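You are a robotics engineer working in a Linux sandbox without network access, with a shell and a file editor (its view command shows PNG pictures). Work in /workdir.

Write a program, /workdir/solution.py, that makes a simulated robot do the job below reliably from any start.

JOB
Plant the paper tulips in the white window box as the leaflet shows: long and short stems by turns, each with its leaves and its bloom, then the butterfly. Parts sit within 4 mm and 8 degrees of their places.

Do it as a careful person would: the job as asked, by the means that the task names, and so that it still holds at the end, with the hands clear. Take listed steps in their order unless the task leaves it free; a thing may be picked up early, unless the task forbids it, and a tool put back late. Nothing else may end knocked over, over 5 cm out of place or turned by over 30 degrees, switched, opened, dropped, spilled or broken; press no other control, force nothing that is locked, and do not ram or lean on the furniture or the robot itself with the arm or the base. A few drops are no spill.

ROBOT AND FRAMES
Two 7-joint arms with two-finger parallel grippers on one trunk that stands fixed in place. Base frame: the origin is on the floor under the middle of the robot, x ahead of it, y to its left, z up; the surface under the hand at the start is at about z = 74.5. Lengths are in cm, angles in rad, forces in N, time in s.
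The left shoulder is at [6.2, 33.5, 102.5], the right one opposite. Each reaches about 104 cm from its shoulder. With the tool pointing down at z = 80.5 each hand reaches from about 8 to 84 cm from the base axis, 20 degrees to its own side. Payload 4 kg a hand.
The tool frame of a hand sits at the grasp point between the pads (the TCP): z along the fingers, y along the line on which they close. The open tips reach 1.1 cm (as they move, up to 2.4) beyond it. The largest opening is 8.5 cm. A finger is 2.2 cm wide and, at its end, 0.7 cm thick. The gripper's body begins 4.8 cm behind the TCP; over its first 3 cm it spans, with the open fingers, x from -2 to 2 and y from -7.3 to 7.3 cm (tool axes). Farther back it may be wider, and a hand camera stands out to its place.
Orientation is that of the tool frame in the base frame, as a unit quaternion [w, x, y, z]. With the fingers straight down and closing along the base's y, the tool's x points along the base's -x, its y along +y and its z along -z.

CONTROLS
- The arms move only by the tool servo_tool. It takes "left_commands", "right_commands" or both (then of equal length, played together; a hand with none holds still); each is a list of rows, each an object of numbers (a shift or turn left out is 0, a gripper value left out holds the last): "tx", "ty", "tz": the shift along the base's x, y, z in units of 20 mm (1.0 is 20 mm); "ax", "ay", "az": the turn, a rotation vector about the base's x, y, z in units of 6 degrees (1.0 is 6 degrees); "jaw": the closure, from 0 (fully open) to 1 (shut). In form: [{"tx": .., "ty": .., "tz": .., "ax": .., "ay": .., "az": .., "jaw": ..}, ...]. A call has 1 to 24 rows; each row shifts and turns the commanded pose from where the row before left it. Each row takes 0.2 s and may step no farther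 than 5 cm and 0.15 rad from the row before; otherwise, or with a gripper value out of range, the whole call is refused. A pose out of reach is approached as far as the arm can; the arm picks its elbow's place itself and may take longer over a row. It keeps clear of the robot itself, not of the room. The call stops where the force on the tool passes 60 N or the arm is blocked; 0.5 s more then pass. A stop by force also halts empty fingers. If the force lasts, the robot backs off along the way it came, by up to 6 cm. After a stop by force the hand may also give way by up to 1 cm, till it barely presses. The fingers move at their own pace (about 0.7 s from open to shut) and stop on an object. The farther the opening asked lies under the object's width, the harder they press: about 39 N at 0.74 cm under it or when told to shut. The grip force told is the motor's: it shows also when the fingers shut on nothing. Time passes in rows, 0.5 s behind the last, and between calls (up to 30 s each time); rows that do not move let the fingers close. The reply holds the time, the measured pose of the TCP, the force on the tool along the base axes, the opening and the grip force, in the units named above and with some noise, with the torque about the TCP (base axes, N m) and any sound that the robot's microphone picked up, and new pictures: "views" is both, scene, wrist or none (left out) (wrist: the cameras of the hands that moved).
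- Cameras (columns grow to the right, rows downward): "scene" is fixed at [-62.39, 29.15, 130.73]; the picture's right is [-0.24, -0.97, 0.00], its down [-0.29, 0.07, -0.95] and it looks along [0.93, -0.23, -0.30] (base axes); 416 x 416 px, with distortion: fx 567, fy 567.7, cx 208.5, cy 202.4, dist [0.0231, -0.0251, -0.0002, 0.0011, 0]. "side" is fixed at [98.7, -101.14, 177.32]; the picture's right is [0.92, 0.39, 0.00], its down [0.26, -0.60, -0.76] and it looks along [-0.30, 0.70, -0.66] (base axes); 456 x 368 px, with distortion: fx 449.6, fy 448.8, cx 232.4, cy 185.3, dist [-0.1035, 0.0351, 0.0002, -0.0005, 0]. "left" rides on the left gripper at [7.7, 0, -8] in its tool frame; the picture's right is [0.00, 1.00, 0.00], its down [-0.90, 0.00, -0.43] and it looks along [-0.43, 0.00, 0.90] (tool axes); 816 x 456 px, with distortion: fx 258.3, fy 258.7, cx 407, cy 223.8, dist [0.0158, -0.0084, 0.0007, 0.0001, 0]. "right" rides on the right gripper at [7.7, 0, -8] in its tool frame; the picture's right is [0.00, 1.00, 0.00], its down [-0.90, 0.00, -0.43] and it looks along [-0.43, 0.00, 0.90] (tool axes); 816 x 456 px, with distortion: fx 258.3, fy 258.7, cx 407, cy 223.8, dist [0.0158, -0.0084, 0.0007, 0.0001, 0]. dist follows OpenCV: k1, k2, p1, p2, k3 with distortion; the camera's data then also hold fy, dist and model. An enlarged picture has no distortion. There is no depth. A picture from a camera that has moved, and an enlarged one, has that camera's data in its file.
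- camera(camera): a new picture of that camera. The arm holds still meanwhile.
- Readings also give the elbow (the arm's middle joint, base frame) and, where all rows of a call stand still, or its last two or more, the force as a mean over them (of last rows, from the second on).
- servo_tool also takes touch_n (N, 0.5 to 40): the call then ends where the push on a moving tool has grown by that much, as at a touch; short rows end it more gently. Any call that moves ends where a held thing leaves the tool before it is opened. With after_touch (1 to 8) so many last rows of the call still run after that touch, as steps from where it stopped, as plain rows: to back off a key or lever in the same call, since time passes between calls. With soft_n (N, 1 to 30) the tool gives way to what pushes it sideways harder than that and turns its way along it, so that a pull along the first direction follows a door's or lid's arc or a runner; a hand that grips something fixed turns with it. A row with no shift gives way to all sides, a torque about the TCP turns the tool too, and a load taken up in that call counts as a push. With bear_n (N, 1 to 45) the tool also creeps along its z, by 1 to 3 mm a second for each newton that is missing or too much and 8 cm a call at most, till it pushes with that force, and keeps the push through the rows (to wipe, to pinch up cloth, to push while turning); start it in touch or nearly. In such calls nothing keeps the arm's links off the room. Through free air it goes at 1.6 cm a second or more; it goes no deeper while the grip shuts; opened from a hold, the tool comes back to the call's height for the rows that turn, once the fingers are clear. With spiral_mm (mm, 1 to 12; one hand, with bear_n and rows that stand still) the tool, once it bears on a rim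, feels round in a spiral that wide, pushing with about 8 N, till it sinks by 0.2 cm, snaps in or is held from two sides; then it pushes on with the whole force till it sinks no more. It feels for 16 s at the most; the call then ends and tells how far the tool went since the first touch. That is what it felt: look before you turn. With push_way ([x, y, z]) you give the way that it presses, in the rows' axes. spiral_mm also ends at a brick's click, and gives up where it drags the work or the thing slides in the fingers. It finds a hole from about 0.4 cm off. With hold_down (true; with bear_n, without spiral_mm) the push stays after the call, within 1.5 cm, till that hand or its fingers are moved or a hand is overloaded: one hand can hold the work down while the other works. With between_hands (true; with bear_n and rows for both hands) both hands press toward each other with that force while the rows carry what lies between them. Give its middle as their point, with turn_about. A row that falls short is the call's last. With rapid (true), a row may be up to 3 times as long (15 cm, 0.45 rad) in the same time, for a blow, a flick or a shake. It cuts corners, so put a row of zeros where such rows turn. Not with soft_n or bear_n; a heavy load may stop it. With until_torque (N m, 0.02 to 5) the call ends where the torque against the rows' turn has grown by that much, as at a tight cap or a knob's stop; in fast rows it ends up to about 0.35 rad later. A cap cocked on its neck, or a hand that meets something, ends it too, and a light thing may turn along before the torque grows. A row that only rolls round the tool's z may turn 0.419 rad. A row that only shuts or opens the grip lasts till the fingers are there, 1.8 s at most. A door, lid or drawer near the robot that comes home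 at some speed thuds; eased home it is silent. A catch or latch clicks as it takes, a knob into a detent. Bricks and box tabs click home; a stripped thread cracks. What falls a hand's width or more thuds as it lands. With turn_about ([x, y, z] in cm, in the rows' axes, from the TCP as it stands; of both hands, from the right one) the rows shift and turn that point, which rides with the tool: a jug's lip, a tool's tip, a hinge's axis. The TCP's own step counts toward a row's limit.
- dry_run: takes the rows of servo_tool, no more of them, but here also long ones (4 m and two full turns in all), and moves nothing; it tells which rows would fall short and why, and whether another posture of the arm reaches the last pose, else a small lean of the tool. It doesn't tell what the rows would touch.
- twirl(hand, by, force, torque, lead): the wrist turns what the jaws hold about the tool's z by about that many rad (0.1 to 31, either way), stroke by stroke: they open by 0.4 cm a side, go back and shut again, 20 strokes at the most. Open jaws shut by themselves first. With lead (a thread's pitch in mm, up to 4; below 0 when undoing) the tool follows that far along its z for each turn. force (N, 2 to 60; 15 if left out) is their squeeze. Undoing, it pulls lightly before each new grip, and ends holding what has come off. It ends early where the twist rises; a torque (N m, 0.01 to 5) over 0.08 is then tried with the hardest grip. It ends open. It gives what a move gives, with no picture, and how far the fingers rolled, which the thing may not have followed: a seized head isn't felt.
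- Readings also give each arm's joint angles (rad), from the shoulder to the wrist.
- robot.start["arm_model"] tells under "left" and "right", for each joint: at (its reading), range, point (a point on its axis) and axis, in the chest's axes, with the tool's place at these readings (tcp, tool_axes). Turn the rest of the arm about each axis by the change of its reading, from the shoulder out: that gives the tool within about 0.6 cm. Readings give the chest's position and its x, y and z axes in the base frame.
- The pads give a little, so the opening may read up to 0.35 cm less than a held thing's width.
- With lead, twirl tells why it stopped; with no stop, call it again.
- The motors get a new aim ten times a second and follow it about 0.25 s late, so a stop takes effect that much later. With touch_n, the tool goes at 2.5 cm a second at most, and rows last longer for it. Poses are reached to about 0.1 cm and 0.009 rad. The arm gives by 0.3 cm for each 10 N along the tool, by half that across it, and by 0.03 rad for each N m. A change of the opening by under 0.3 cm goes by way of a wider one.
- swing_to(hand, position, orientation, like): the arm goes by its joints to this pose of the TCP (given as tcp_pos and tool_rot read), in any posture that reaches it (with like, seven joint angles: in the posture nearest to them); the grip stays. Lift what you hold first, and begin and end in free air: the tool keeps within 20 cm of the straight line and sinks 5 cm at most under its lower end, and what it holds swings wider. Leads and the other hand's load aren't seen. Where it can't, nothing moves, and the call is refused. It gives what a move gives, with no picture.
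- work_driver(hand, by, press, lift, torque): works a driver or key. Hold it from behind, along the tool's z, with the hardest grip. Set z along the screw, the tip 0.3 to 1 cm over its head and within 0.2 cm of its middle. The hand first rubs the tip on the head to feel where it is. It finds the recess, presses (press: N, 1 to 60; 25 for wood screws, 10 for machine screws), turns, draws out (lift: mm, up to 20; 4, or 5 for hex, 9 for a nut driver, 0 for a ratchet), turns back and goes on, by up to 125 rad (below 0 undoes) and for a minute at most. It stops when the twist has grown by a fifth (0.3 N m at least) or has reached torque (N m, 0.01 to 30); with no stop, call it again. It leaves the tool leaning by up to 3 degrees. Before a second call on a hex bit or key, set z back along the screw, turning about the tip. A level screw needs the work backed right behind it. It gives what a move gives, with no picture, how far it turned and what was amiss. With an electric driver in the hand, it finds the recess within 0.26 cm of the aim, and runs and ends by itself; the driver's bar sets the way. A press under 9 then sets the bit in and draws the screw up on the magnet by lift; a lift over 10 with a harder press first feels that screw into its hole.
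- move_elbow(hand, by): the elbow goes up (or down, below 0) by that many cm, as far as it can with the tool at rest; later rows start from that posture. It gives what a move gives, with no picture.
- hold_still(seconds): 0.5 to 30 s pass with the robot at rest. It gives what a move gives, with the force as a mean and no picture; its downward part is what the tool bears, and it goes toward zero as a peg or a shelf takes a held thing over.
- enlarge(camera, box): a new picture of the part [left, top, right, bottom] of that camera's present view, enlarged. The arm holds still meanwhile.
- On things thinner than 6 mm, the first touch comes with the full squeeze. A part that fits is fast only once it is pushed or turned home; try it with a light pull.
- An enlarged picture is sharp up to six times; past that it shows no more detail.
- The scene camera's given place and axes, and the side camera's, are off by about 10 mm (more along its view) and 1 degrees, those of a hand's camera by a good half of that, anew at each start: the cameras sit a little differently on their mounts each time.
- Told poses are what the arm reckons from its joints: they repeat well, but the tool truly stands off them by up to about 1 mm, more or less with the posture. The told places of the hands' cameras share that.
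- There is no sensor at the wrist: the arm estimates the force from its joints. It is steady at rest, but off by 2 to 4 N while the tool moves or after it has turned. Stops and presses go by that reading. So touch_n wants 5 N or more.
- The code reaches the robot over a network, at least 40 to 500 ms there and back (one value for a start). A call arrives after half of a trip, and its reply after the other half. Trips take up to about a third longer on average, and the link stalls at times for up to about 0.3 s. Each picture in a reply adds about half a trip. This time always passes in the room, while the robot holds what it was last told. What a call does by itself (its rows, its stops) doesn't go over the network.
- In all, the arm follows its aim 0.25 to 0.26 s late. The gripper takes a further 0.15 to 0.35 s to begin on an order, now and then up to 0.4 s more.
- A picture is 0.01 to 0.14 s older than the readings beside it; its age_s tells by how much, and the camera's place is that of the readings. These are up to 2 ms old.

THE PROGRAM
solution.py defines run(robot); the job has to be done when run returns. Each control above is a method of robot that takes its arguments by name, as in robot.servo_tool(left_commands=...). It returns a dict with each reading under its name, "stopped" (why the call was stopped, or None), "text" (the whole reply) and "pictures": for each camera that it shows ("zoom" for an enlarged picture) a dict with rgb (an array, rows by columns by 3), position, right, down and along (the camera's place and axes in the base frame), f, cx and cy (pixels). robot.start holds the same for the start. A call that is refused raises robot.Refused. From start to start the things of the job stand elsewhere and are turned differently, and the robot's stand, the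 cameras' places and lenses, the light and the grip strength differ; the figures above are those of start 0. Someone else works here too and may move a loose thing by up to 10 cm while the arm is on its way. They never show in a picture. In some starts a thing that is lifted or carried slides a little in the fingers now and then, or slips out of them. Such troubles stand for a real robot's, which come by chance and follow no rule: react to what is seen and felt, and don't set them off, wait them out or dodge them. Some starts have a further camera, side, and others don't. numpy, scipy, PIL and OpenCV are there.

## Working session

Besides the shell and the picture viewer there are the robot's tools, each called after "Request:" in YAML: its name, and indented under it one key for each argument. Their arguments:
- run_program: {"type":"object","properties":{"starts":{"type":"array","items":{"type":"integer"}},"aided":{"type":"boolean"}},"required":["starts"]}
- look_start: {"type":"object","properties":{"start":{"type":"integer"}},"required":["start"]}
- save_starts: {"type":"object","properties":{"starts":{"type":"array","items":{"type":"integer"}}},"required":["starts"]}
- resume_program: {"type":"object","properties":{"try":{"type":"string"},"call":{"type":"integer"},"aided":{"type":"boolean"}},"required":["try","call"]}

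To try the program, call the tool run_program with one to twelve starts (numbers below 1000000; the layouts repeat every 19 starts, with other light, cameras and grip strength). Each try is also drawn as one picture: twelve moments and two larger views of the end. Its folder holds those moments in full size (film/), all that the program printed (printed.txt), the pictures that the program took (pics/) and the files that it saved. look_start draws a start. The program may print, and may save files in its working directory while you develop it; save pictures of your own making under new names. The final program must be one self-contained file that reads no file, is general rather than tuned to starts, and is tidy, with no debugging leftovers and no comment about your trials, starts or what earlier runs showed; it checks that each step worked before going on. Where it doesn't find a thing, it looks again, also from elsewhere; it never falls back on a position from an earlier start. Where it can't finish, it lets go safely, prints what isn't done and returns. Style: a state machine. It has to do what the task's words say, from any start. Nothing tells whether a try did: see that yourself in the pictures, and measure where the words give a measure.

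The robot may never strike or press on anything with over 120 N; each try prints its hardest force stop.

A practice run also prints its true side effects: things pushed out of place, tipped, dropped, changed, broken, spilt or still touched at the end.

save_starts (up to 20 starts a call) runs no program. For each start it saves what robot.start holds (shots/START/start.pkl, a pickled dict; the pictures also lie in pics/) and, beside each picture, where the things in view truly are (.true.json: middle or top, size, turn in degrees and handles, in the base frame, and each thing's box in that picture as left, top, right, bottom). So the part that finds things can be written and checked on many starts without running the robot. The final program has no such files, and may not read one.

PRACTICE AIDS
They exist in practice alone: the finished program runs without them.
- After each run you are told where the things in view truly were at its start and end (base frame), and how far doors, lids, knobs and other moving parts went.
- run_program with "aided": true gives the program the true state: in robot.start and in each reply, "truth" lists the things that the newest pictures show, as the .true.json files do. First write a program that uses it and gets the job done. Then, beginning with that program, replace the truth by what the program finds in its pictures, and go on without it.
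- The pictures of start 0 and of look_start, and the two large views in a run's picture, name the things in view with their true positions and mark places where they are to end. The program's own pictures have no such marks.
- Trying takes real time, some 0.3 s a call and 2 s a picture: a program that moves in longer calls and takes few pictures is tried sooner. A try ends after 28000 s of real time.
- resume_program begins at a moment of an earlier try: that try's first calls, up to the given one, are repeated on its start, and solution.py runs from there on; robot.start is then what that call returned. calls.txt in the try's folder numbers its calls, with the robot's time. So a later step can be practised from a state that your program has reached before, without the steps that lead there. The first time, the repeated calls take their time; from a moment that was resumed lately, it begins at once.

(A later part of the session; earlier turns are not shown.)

View /workdir/tmp/a.png

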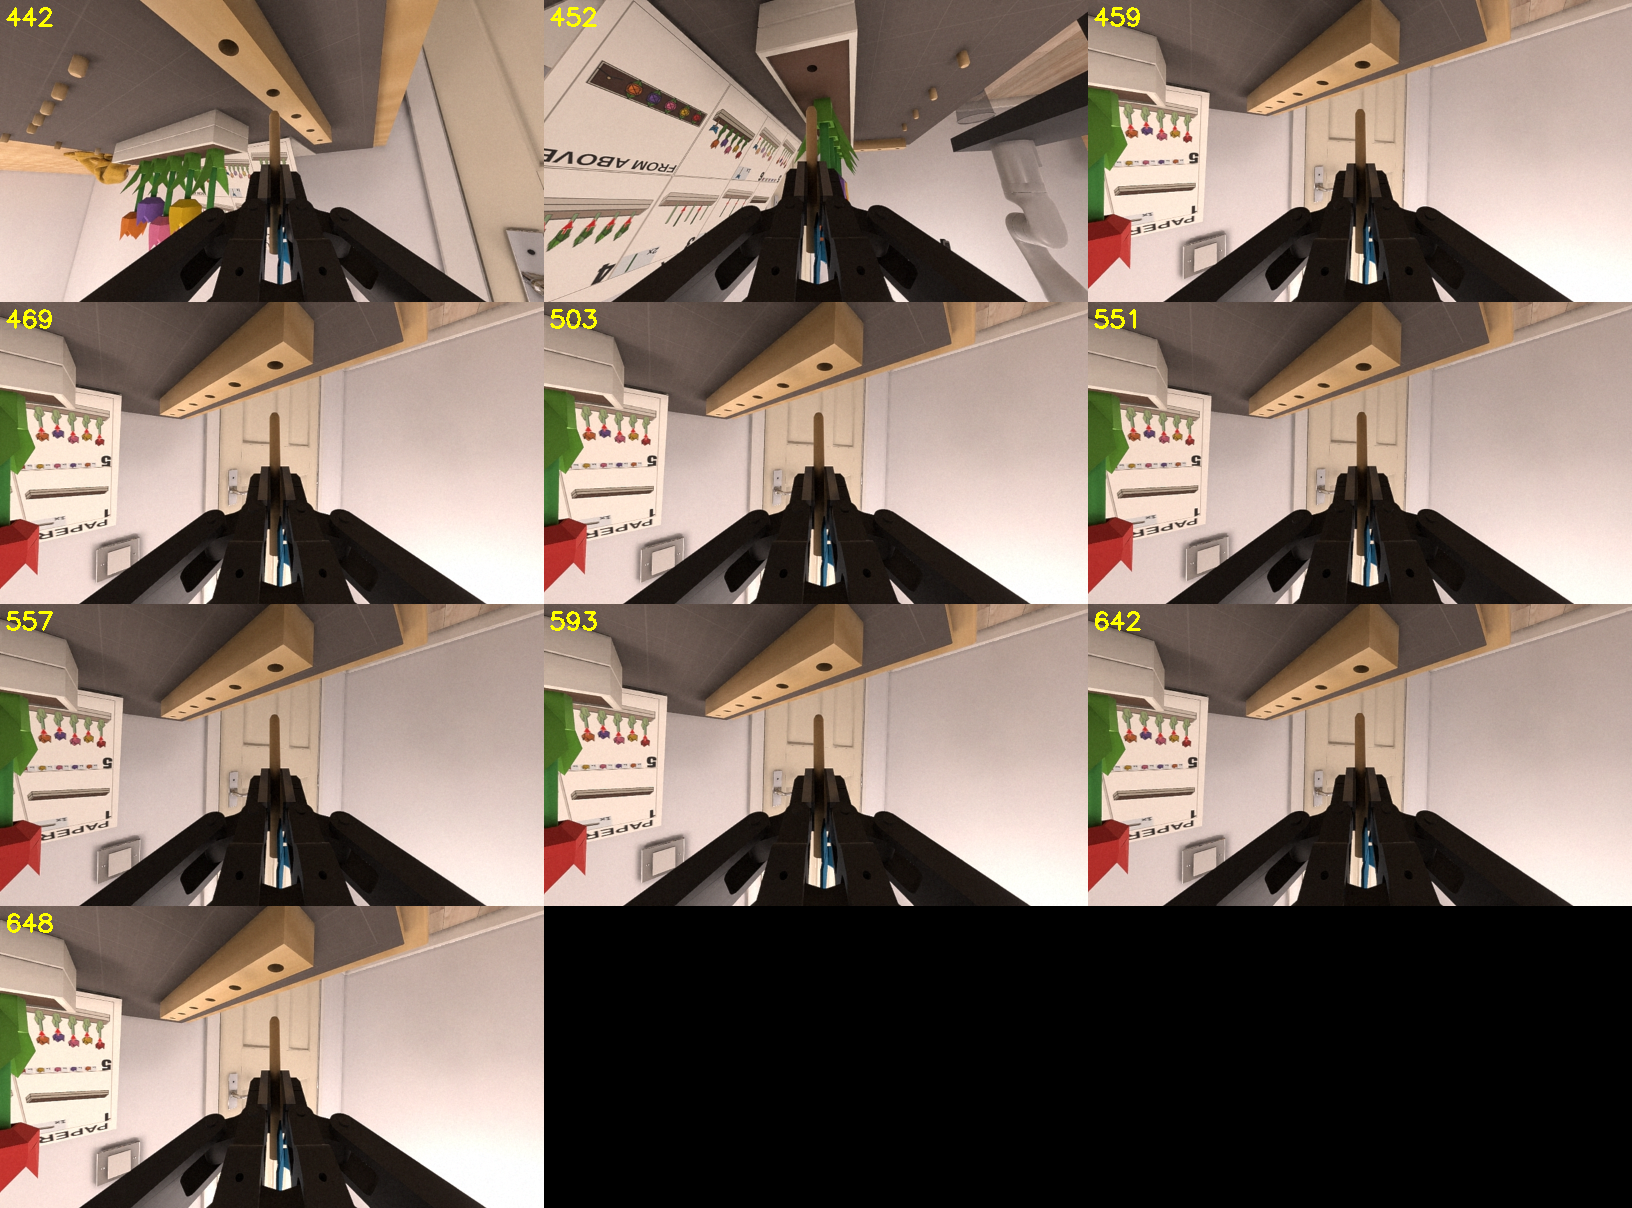

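```bash
cd /workdir && wc -l src/* && cat src/j_job*
```

```text
   141 src/a_geometry.py
   139 src/b_robot.py
   276 src/c_kit.py
   291 src/d_arm.py
   112 src/e_view.py
   113 src/f_box.py
   373 src/g_fit.py
   425 src/h_plan.py
   144 src/i_watch.py
   482 src/j_job.py
  2496 total
# ---------------------------------------------------------------------------------------------
# The job

STATE_LIMIT, TRIES_A_TASK, HUNTS_IN_A_ROW = 700, 18, 3
PARKING = {"right": (24, -52, 114), "left": (24, 52, 114)}
OVERVIEWS = [((40, -14, 114), 15, 25), ((58, -16, 114), 15, 30), ((44, -6, 114), 0, 0),
             ((44, -20, 114), -20, 30), ((44, 0, 114), 45, 30), ((34, -8, 112), 10, 10)]
PROBES = [[np.zeros(3), *(carry(spin, radius * X) for spin in turns_about_z(count))]
          for radius, count in ((0, 0), (0.25, 6), (0.45, 8))]


class Once:
    """Lets something be done once to each part at each place."""

    def __init__(self):
        self.done = []

    def take(self, part):
        """Whether it is due; from now on it is not."""
        due = not any(other is part and part.shape.distance(place, part.place) < 1 for other, place in self.done)
        if due:
            self.done.append((part, part.place))
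        return due

    def forget(self, part):
        self.done = [(other, place) for other, place in self.done if other is not part]


class Job:
    """The state machine. Each state is a method that returns the next one."""

    def __init__(self, robot):
        self.scene = Scene()
        self.arms = [Arm(robot, "right"), Arm(robot, "left")]
        self.tries = Counter()
        self.views, self.hunts, self.surveys = [], 0, 0
        self.reviewed, self.cleared, self.foreseen = Once(), Once(), Once()
        self.route = self.picks = self.pick = None
        self.failed = []
        self.hold = self.station = self.spot = self.mouth = None
        self.misses = self.mishaps = 0

    def run(self):
        state, steps = self.clear_hands, 0
        while state != self.finish and steps < STATE_LIMIT:
            state, steps = self.step(state), steps + 1
        if self.hold is not None:
            self.step(self.put_down)
            self.step(self.release)
        self.finish()

    def step(self, state):
        try:
            return state()
        except (Setback, ValueError, LookupError) as setback:
            print(f"{state.__name__}: {setback}")
            return self.recover

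    @property
    def part(self):
        return self.route.part

    # Finding things

    def clear_hands(self):
        for arm in self.arms:
            arm.glide([moved(arm.tool, (PARKING[arm.side][2] - arm.tool[2, 3]) * Z)], opening=2.0)
        left = self.arms[1]
        left.parked = left.glide([pose(PARKING["left"], left.tool[:3, :3])])
        return self.find_box

    def find_box(self):
        self.scene.kit = None
        self.surveys += 1
        for overview in OVERVIEWS[self.surveys - 1:]:
            try:
                self.arm.travel(hand_pose(*overview), self.scene.obstacles())
            except NoWay:
                continue
            self.views = [self.arm.photograph()]
            self.scene.kit = find_kit(self.views[0])
            if self.scene.kit is not None:
                return self.survey
        print("the window box is not in sight")
        return self.finish

    def survey(self):
        scene = self.scene
        self.views = tour(self.arm, scene, table_points(scene), 6, self.views)
        self.views += tour(self.arm, scene, carry(scene.kit, HOLES), 6)
        scene.kit = calibrate(self.arm, self.views, scene.kit, HOLES, kit_is_known=False)
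        reconsider(scene, self.views)
        return self.choose

    def inspect(self):
        """Looks afresh at the doubted parts and round them."""
        around = [carry(spin, 7 * X) for spin in turns_about_z(6)]
        doubted = [part for part in self.scene.located() if part.doubted]
        points = np.vstack([np.vstack([Shape.thin_out(part.points, 1.8), part.middle + around]) for part in doubted])
        self.views = tour(self.arm, self.scene, points, 3 + len(doubted) // 5)
        reconsider(self.scene, self.views, doubted)
        if any(part.place is None for part in doubted):
            self.hunts = 0
        return self.choose

    def hunt(self):
        """Looks for the missing parts all over the table."""
        self.hunts += 1
        self.views = tour(self.arm, self.scene, table_points(self.scene), 4, self.views[-10:])
        reconsider(self.scene, self.views)
        return self.choose

    # Deciding

    def choose(self):
        scene = self.scene
        if any(part.doubted for part in scene.located()):
            return self.inspect
        if scene.missing() and self.hunts < HUNTS_IN_A_ROW:
            return self.hunt
        for task in TASKS:
            if not task.doer(scene) and (not task.stem or task.stem.doer(scene)) and self.tries[task] < TRIES_A_TASK:
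                self.tries[task] += 1
                return self.plan(task)
        return self.inspect if self.review(self.planted()) else self.finish

    def planted(self):
        return [part for part in (task.doer(self.scene) for task in TASKS) if part]

    def plan(self, task):
        scene, goal, planted = self.scene, self.scene.kit @ task.place, self.planted()
        spare = [part for part in scene.located(but=planted) if part.name == task.name]
        askew = [part for part in spare if length((part.place - goal)[:2, 3]) < 1.5]
        if self.review(askew):
            return self.inspect
        seated = [part for part in askew
                  if scene.mouth(part, part.place) is not None and abs((part.place - goal)[2, 3]) < 1.5]
        twists = [Twist(scene, self.arms, part, goal) for part in seated]
        self.route, self.picks = self.best_of(twists, roundabout=False)
        if self.picks:
            return self.take_arm
        routes = [Route(scene, self.arms, part, goal) for part in askew or spare]
        self.route, self.picks = self.best_of(routes, roundabout=False)
        if not self.picks or self.picks[0].cost > 6:
            self.route, self.picks = self.best_of(routes, roundabout=True)
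        if not self.picks and self.review(askew or spare):
            return self.inspect
        wanted = (self.route or routes[0]).part if routes else None
        in_the_way = wanted and self.in_the_way(wanted, goal, planted)
        for route in self.last_resorts(in_the_way, [] if self.picks else askew or spare):
            picks = route.picks(True, self.failed)
            if picks:
                self.route, self.picks = route, picks
                break
        if not self.picks:
            self.tries[task] = TRIES_A_TASK
            raise Setback(f"no way to fetch a {task.name}")
        return self.take_arm

    def last_resorts(self, in_the_way, out_of_reach):
        """Routes that move a part which is in the way, or that rescue one which no proper grip reaches."""
        if in_the_way:
            yield Route(self.scene, self.arms, in_the_way)
        for part in out_of_reach + [in_the_way] * bool(in_the_way):
            yield Rescue(self.scene, self.arms, part)

    def review(self, parts):
        """Doubts those of the parts that have not had a second look where they are; True if there are any."""
        for part in parts:
            part.doubted = self.reviewed.take(part)
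        return any(part.doubted for part in parts)

    def best_of(self, routes, roundabout):
        best = None, []
        for route in routes:
            picks = route.picks(roundabout, self.failed)
            if picks and (not best[1] or picks[0].cost < best[1][0].cost):
                best = route, picks
            if roundabout and picks and picks[0].cost < 15:
                break
        return best

    def in_the_way(self, part, goal, planted):
        """A part that has to be moved before this one is planted, or None."""
        scene = self.scene
        above = part_above(scene, part, part.place) or part_above(scene, part, goal)
        if above:
            return above
        loose = [other for other in scene.located(but=[part, *planted]) if other.shape not in STEMS]
        if not self.picks:
            near = sorted(loose, key=lambda other: length(other.middle - part.middle))
            return next((other for other in near
                         if length(other.middle - part.middle) < 10 and self.cleared.take(other)), None)
        return next((other for other in loose if self.foreseen.take(other) and self.will_be_walled_in(other)), None)

    def will_be_walled_in(self, part):
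        """Whether the parts that are planted before this one will leave the hand no good grip on it."""
        scene = self.scene
        last = max(number for number, task in enumerate(TASKS) if task.name == part.name)
        planted = [carry(scene.kit @ task.place, task.shape.points) for task in TASKS[:last]]
        costs = []
        for more in (planted, ()):
            obstacles = scene.obstacles(but=scene.parts, more=more)
            station = Station.of(part, scene, obstacles)
            grips = grips_for(part.shape)
            cost = access(self.arms, part.shape.symmetries, [station], grips, obstacles)[1][:, 0].min(-1)
            costs.append((cost + [[grip.cost + arm.reluctance for grip in grips] for arm in self.arms]).min())
        return costs[0] > costs[1] + 4

    # Fetching a part

    def take_arm(self):
        """Parks the other arm, and calibrates this one's camera when it is first used."""
        wanted = self.picks[0].arm
        if wanted is not self.arm:
            self.park(self.arm)
            self.arm = wanted
        if not wanted.calibrated:
            holes, views = free_holes(self.scene), []
            for count in (5, 3, 3):
                views = tour(wanted, self.scene, carry(self.scene.kit, holes), count, views)
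                try:
                    calibrate(wanted, views, self.scene.kit, holes, kit_is_known=True)
                    align_camera(wanted, views, self.scene)
                    return self.approach
                except Setback as setback:
                    print(f"{wanted.side} camera: {setback}")
            self.park(wanted)
            self.arms.remove(wanted)
            return self.choose
        return self.approach

    def park(self, arm):
        if not arm.parked:
            for heading in (0, 90, -90, 180):
                try:
                    arm.travel(hand_pose(PARKING[arm.side], heading, 0), self.scene.obstacles())
                except NoWay:
                    continue
                arm.parked = True
                return
            raise NoWay(f"no way to park the {arm.side} arm")

    def approach(self):
        """Brings the open fingers before the part, by choice in a posture that can carry it all the way."""
        arm, route = self.arm, self.route
        picks = [pick for pick in self.picks if pick.arm is arm and pick.cost < self.picks[0].cost + 4]
        whole = ((pick, sequel) for pick in picks if pick.cost < picks[0].cost + 1 for sequel in route.sequels(pick))
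        for self.pick, sequel in chain(whole, [(pick, None) for pick in picks]):
            tool = self.pick.tool
            try:
                arm.travel(backed(tool, STAND_OFF), self.scene.obstacles(), self.pick.grip.opening,
                           then=[tool, *(sequel or route.origin.way_out(tool))])
                return self.verify
            except NoWay:
                self.failed += [] if sequel else [self.pick]
        raise NoWay(f"no way to the {self.part.name}")

    def verify(self):
        """Checks that the part and its neighbours are still in their places, and trims the pick."""
        part, scene, planned = self.part, self.scene, self.part.place
        view = look(self.arm, scene)
        if part.sights and not part.doubted:
            part.place = part.shape.most_like(refit(part, planned, part.sights, scene), planned)
            tally = Sight(view, part, part.place, scene).tally(part.place, 0.1 + part.leeway)
            if tally.shown > 0.2 and not tally.confirms:
                part.doubt(view)
        if any(other.doubted for other in scene.located()) or part.shape.distance(planned, part.place) > 0.7:
            self.foreseen.forget(part)
            self.cleared.forget(part)
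            return self.choose
        if part.shape not in STEMS or part.place[2, 2] > 0.95:
            self.pick.tool = part.place @ inverse(planned) @ self.pick.tool
        return self.grasp

    def grasp(self):
        arm, part, tool, grip = self.arm, self.part, self.pick.tool, self.pick.grip
        self.failed.append(self.pick)
        arm.glide([backed(tool, STAND_OFF - 1)], pace=1.0)
        arm.settle(backed(tool, STAND_OFF - 1), np.zeros(3), 0.12)
        part.doubted = True
        if not arm.glide([tool], pace=0.5, touch_n=10):
            raise Setback(f"the fingers met something before the {part.name}")
        arm.settle(tool, np.zeros(3), 0.12)
        arm.set_fingers(0 if isinstance(self.route, Rescue) else grip.width - 0.7)
        if not self.grips_something() or arm.width > grip.width + 0.3:
            raise Setback(f"the fingers did not close on the {part.name}")
        part.place = arm.tool @ grip.lining_up @ inverse(arm.tool) @ part.place
        if part.shape not in RODS and part.place[2, 2] > 0.99:
            part.place = fit_gripped(arm.photograph(part.points), part, self.scene)
        self.hold, self.misses, self.mishaps = inverse(arm.tool) @ part.place, 0, 0
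        part.doubted, part.sights, part.alarms = False, [], []
        self.reviewed.forget(part)
        return self.twist if isinstance(self.route, Twist) else self.lift

    def twist(self):
        """Sets the part straight where it sits."""
        arm, course = self.arm, self.route.course(self.pick, self.arm.tool)
        if arm.glide(course, pace=0.7, touch_n=10):
            arm.settle(course[-1], self.hold[:3, 3], 0.1)
        self.station = self.route.origin
        return self.release

    def lift(self):
        if not self.arm.glide(self.route.origin.way_out(self.arm.tool), pace=0.5, touch_n=25):
            raise Setback(f"the {self.part.name} did not come up freely")
        self.see_hold(close=False)
        return self.bring

    def grips_something(self):
        return self.arm.width > self.arm.opening + 0.12

    def see_hold(self, close):
        """Measures how the part sits in the fingers. Returns the view."""
        arm, part = self.arm, self.part
        arm.play([{"tx": 0.0}])
        part.place = arm.tool @ self.hold
        if not self.grips_something():
            raise Setback(f"the {part.name} has slipped out")
        for enlarged in ([True, False] if close else [False]):
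            view = arm.photograph([*part.points, *self.points_to_aim_by()]) if enlarged else look(arm, self.scene, part)
            place = fit_held(view, part, self.scene)
            if place is not None:
                if close or part.shape.distance(place, part.place) > 1.2:
                    part.place, self.hold = place, inverse(arm.tool) @ place
                return view
        raise Setback(f"the {part.name} does not show in the fingers")

    def points_to_aim_by(self):
        mouth = self.scene.mouth(self.part, self.spot)
        return [] if mouth is None else mouth + 0.8 * SIGNS * (1, 1, 0)

    # Putting it in its place

    def bring(self):
        """Carries the part to above its goal, else to a way station, else back to where it was."""
        arm, part, origin = self.arm, self.part, self.route.origin
        for_planting = self.pick.grip.for_planting and self.misses < len(PROBES)
        grip = replace(self.pick.grip, hold=inverse(self.hold), for_planting=for_planting)
        load = carry(self.hold, part.shape.points)
        lists = chain(self.route.drops(arm, grip, arm.tool) if self.mishaps < 2 else [],
                      [[(origin, origin.place @ grip.hold)]])
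        for low, (station, tool) in (option for drops in lists for option in product((True, False), drops)):
            self.station, self.spot = station, tool @ self.hold
            try:
                arm.travel(self.hover(), self.route.obstacles, load=load, then=[tool, backed(tool, STAND_OFF)], low=low)
            except NoWay:
                continue
            if station is self.route.goal and self.pick in self.failed:
                self.failed.remove(self.pick)
            self.misses = 0
            return self.put_down if self.mishaps > 2 or isinstance(self.route, Rescue) else self.aim
        return self.put_down

    def hover(self):
        """The tool pose that holds the part above its spot; a rod so high that its hole shows."""
        in_hole = self.part.shape in RODS and self.scene.mouth(self.part, self.spot) is not None
        return moved(self.spot, self.station.lift + (2.0 if in_hole else 0.3) * Z) @ inverse(self.hold)

    def aim(self):
        """Looks closely at the part above its spot, and sets it straight."""
        arm, part, scene = self.arm, self.part, self.scene
        for _ in range(3):
            expected = self.hold
            view = self.see_hold(close=True)
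            if part.shape.distance(self.hold, expected) < 1.0:
                break
            tool = self.spot @ inverse(self.hold)
            if self.route.obstacles.hand_gap(np.array([tool, self.hover()]), self.pick.grip.opening).min() < 0.15:
                return self.bring
            arm.travel(self.hover(), self.route.obstacles, load=carry(self.hold, part.shape.points))
        self.mouth = scene.mouth(part, self.spot)
        if self.mouth is not None and part.shape in RODS:
            pixel = hole_pixel(view, self.mouth, 0.35)
            if pixel is not None:
                self.mouth = view.on_level(pixel[None], self.mouth[2])[0]
        return self.set_down if self.mouth is None else self.insert

    def insert(self):
        """Feels the part into its hole or onto its stem, and pushes it home."""
        arm, part = self.arm, self.part
        home, foot = self.spot @ inverse(self.hold), self.hold[:3, 3]
        entry = moved(home, self.mouth - self.spot[:3, 3])
        for probe in PROBES[self.misses]:
            above = moved(entry, probe + 0.8 * Z)
            arm.glide([above], pace=0.5, touch_n=10)
            arm.settle(above, foot)
            if arm.sink(entry[2, 3] - 1.3, 0.15, 6):
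                break
            arm.glide([moved(arm.tool, (above[2, 3] - arm.tool[2, 3]) * Z)], pace=0.5)
        else:
            return self.try_again
        return self.push_home

    def push_home(self):
        """Takes the part down to its place. One that jams is held more lightly, so that it can right itself."""
        arm, part, home = self.arm, self.part, self.spot @ inverse(self.hold)
        entered = arm.tool[2, 3]
        if part.shape not in RODS:
            arm.glide([moved(home, 0.6 * Z)], pace=0.5, touch_n=10)
        for touch in (6, 12, 12):
            arm.sink(home[2, 3] + 0.5, 0.3, touch)
            arm.sink(home[2, 3] + (0.05 if part.shape is LEAF else -0.8), 0.15, touch)
            if arm.tool[2, 3] < home[2, 3] + 0.3:
                return self.release
            if part.shape is LEAF and touch > 6 and arm.opening < arm.width - 0.4:
                arm.set_fingers(arm.width - 0.1)
        threaded = part.shape is LEAF or part.shape in RODS and arm.tool[2, 3] < entered - 0.6
        return self.release if threaded else self.try_again

    def try_again(self):
        arm = self.arm
        print(f"the {self.part.name} did not go home")
        self.misses += 1
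        if not arm.glide([moved(arm.tool, (self.hover()[2, 3] - arm.tool[2, 3]) * Z)], pace=0.5, touch_n=25):
            raise Setback(f"the {self.part.name} did not come up freely")
        return self.aim if self.misses < len(PROBES) else self.bring

    def set_down(self):
        tool = self.spot @ inverse(self.hold)
        self.arm.glide([moved(tool, 0.7 * Z)], pace=0.5, touch_n=8)
        self.arm.sink(tool[2, 3] - 0.1, 0.15, 6)
        return self.release

    def put_down(self):
        """Lowers the part where the hand is, until it touches."""
        self.arm.sink(self.scene.kit[2, 3] - 3, 0.4, 6)
        self.station = Station(self.arm.tool @ self.hold, np.zeros(3))
        return self.release

    def release(self):
        """Lets go, draws back, and checks where the part is."""
        arm, part, scene = self.arm, self.part, self.scene
        part.place, self.hold = self.station.settling @ arm.tool @ self.hold, None
        arm.set_fingers(self.pick.grip.opening)
        part.doubted = True
        if not arm.glide([backed(arm.tool, STAND_OFF)], pace=0.5, touch_n=12):
            raise Setback(f"the fingers did not come away from the {part.name}")
        part.doubted, part.sights, part.place = False, [], scene.threaded(part, part.place)
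        look(arm, scene)
        if not part.sights or part.place[2, 2] < 0.97:
            part.doubted = True
            return self.choose
        seen = refit(part, part.place, part.sights, scene)
        if self.station is not self.route.goal or part.shape.distance(seen, part.place) > 0.5:
            part.place = seen
        return self.choose

    # Setbacks, and the end

    def recover(self):
        arm = self.arm
        if not self.arms[0].calibrated:
            return self.find_box
        if self.hold is not None:
            arm.play([{"tx": 0.0}] * 3)
            self.part.place = arm.tool @ self.hold
            self.mishaps += 1
            if self.grips_something():
                return self.bring if self.mishaps < 4 else self.put_down
            self.hold, self.part.doubted = None, True
        if self.pick is not None and arm.width < self.pick.grip.opening - 0.4:
            arm.set_fingers(self.pick.grip.opening)
        if self.scene.obstacles().hand_gap(arm.tool[None], arm.width)[0] < 1.5:
            arm.withdraw(-STAND_OFF * arm.tool[:3, 2], self.scene.obstacles(but=self.scene.parts))
        return self.choose

    def finish(self):
        if self.scene.kit is not None:
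            try:
                self.park(self.arm)
            except Setback as setback:
                print(setback)
        undone = [f"{task.name} at hole {task.hole + 1}" for task in TASKS
                  if self.scene.kit is None or not task.doer(self.scene)]
        print("Not done: " + ", ".join(undone) if undone else "The window box is planted.")


def run(robot):
    Job(robot).run()
```

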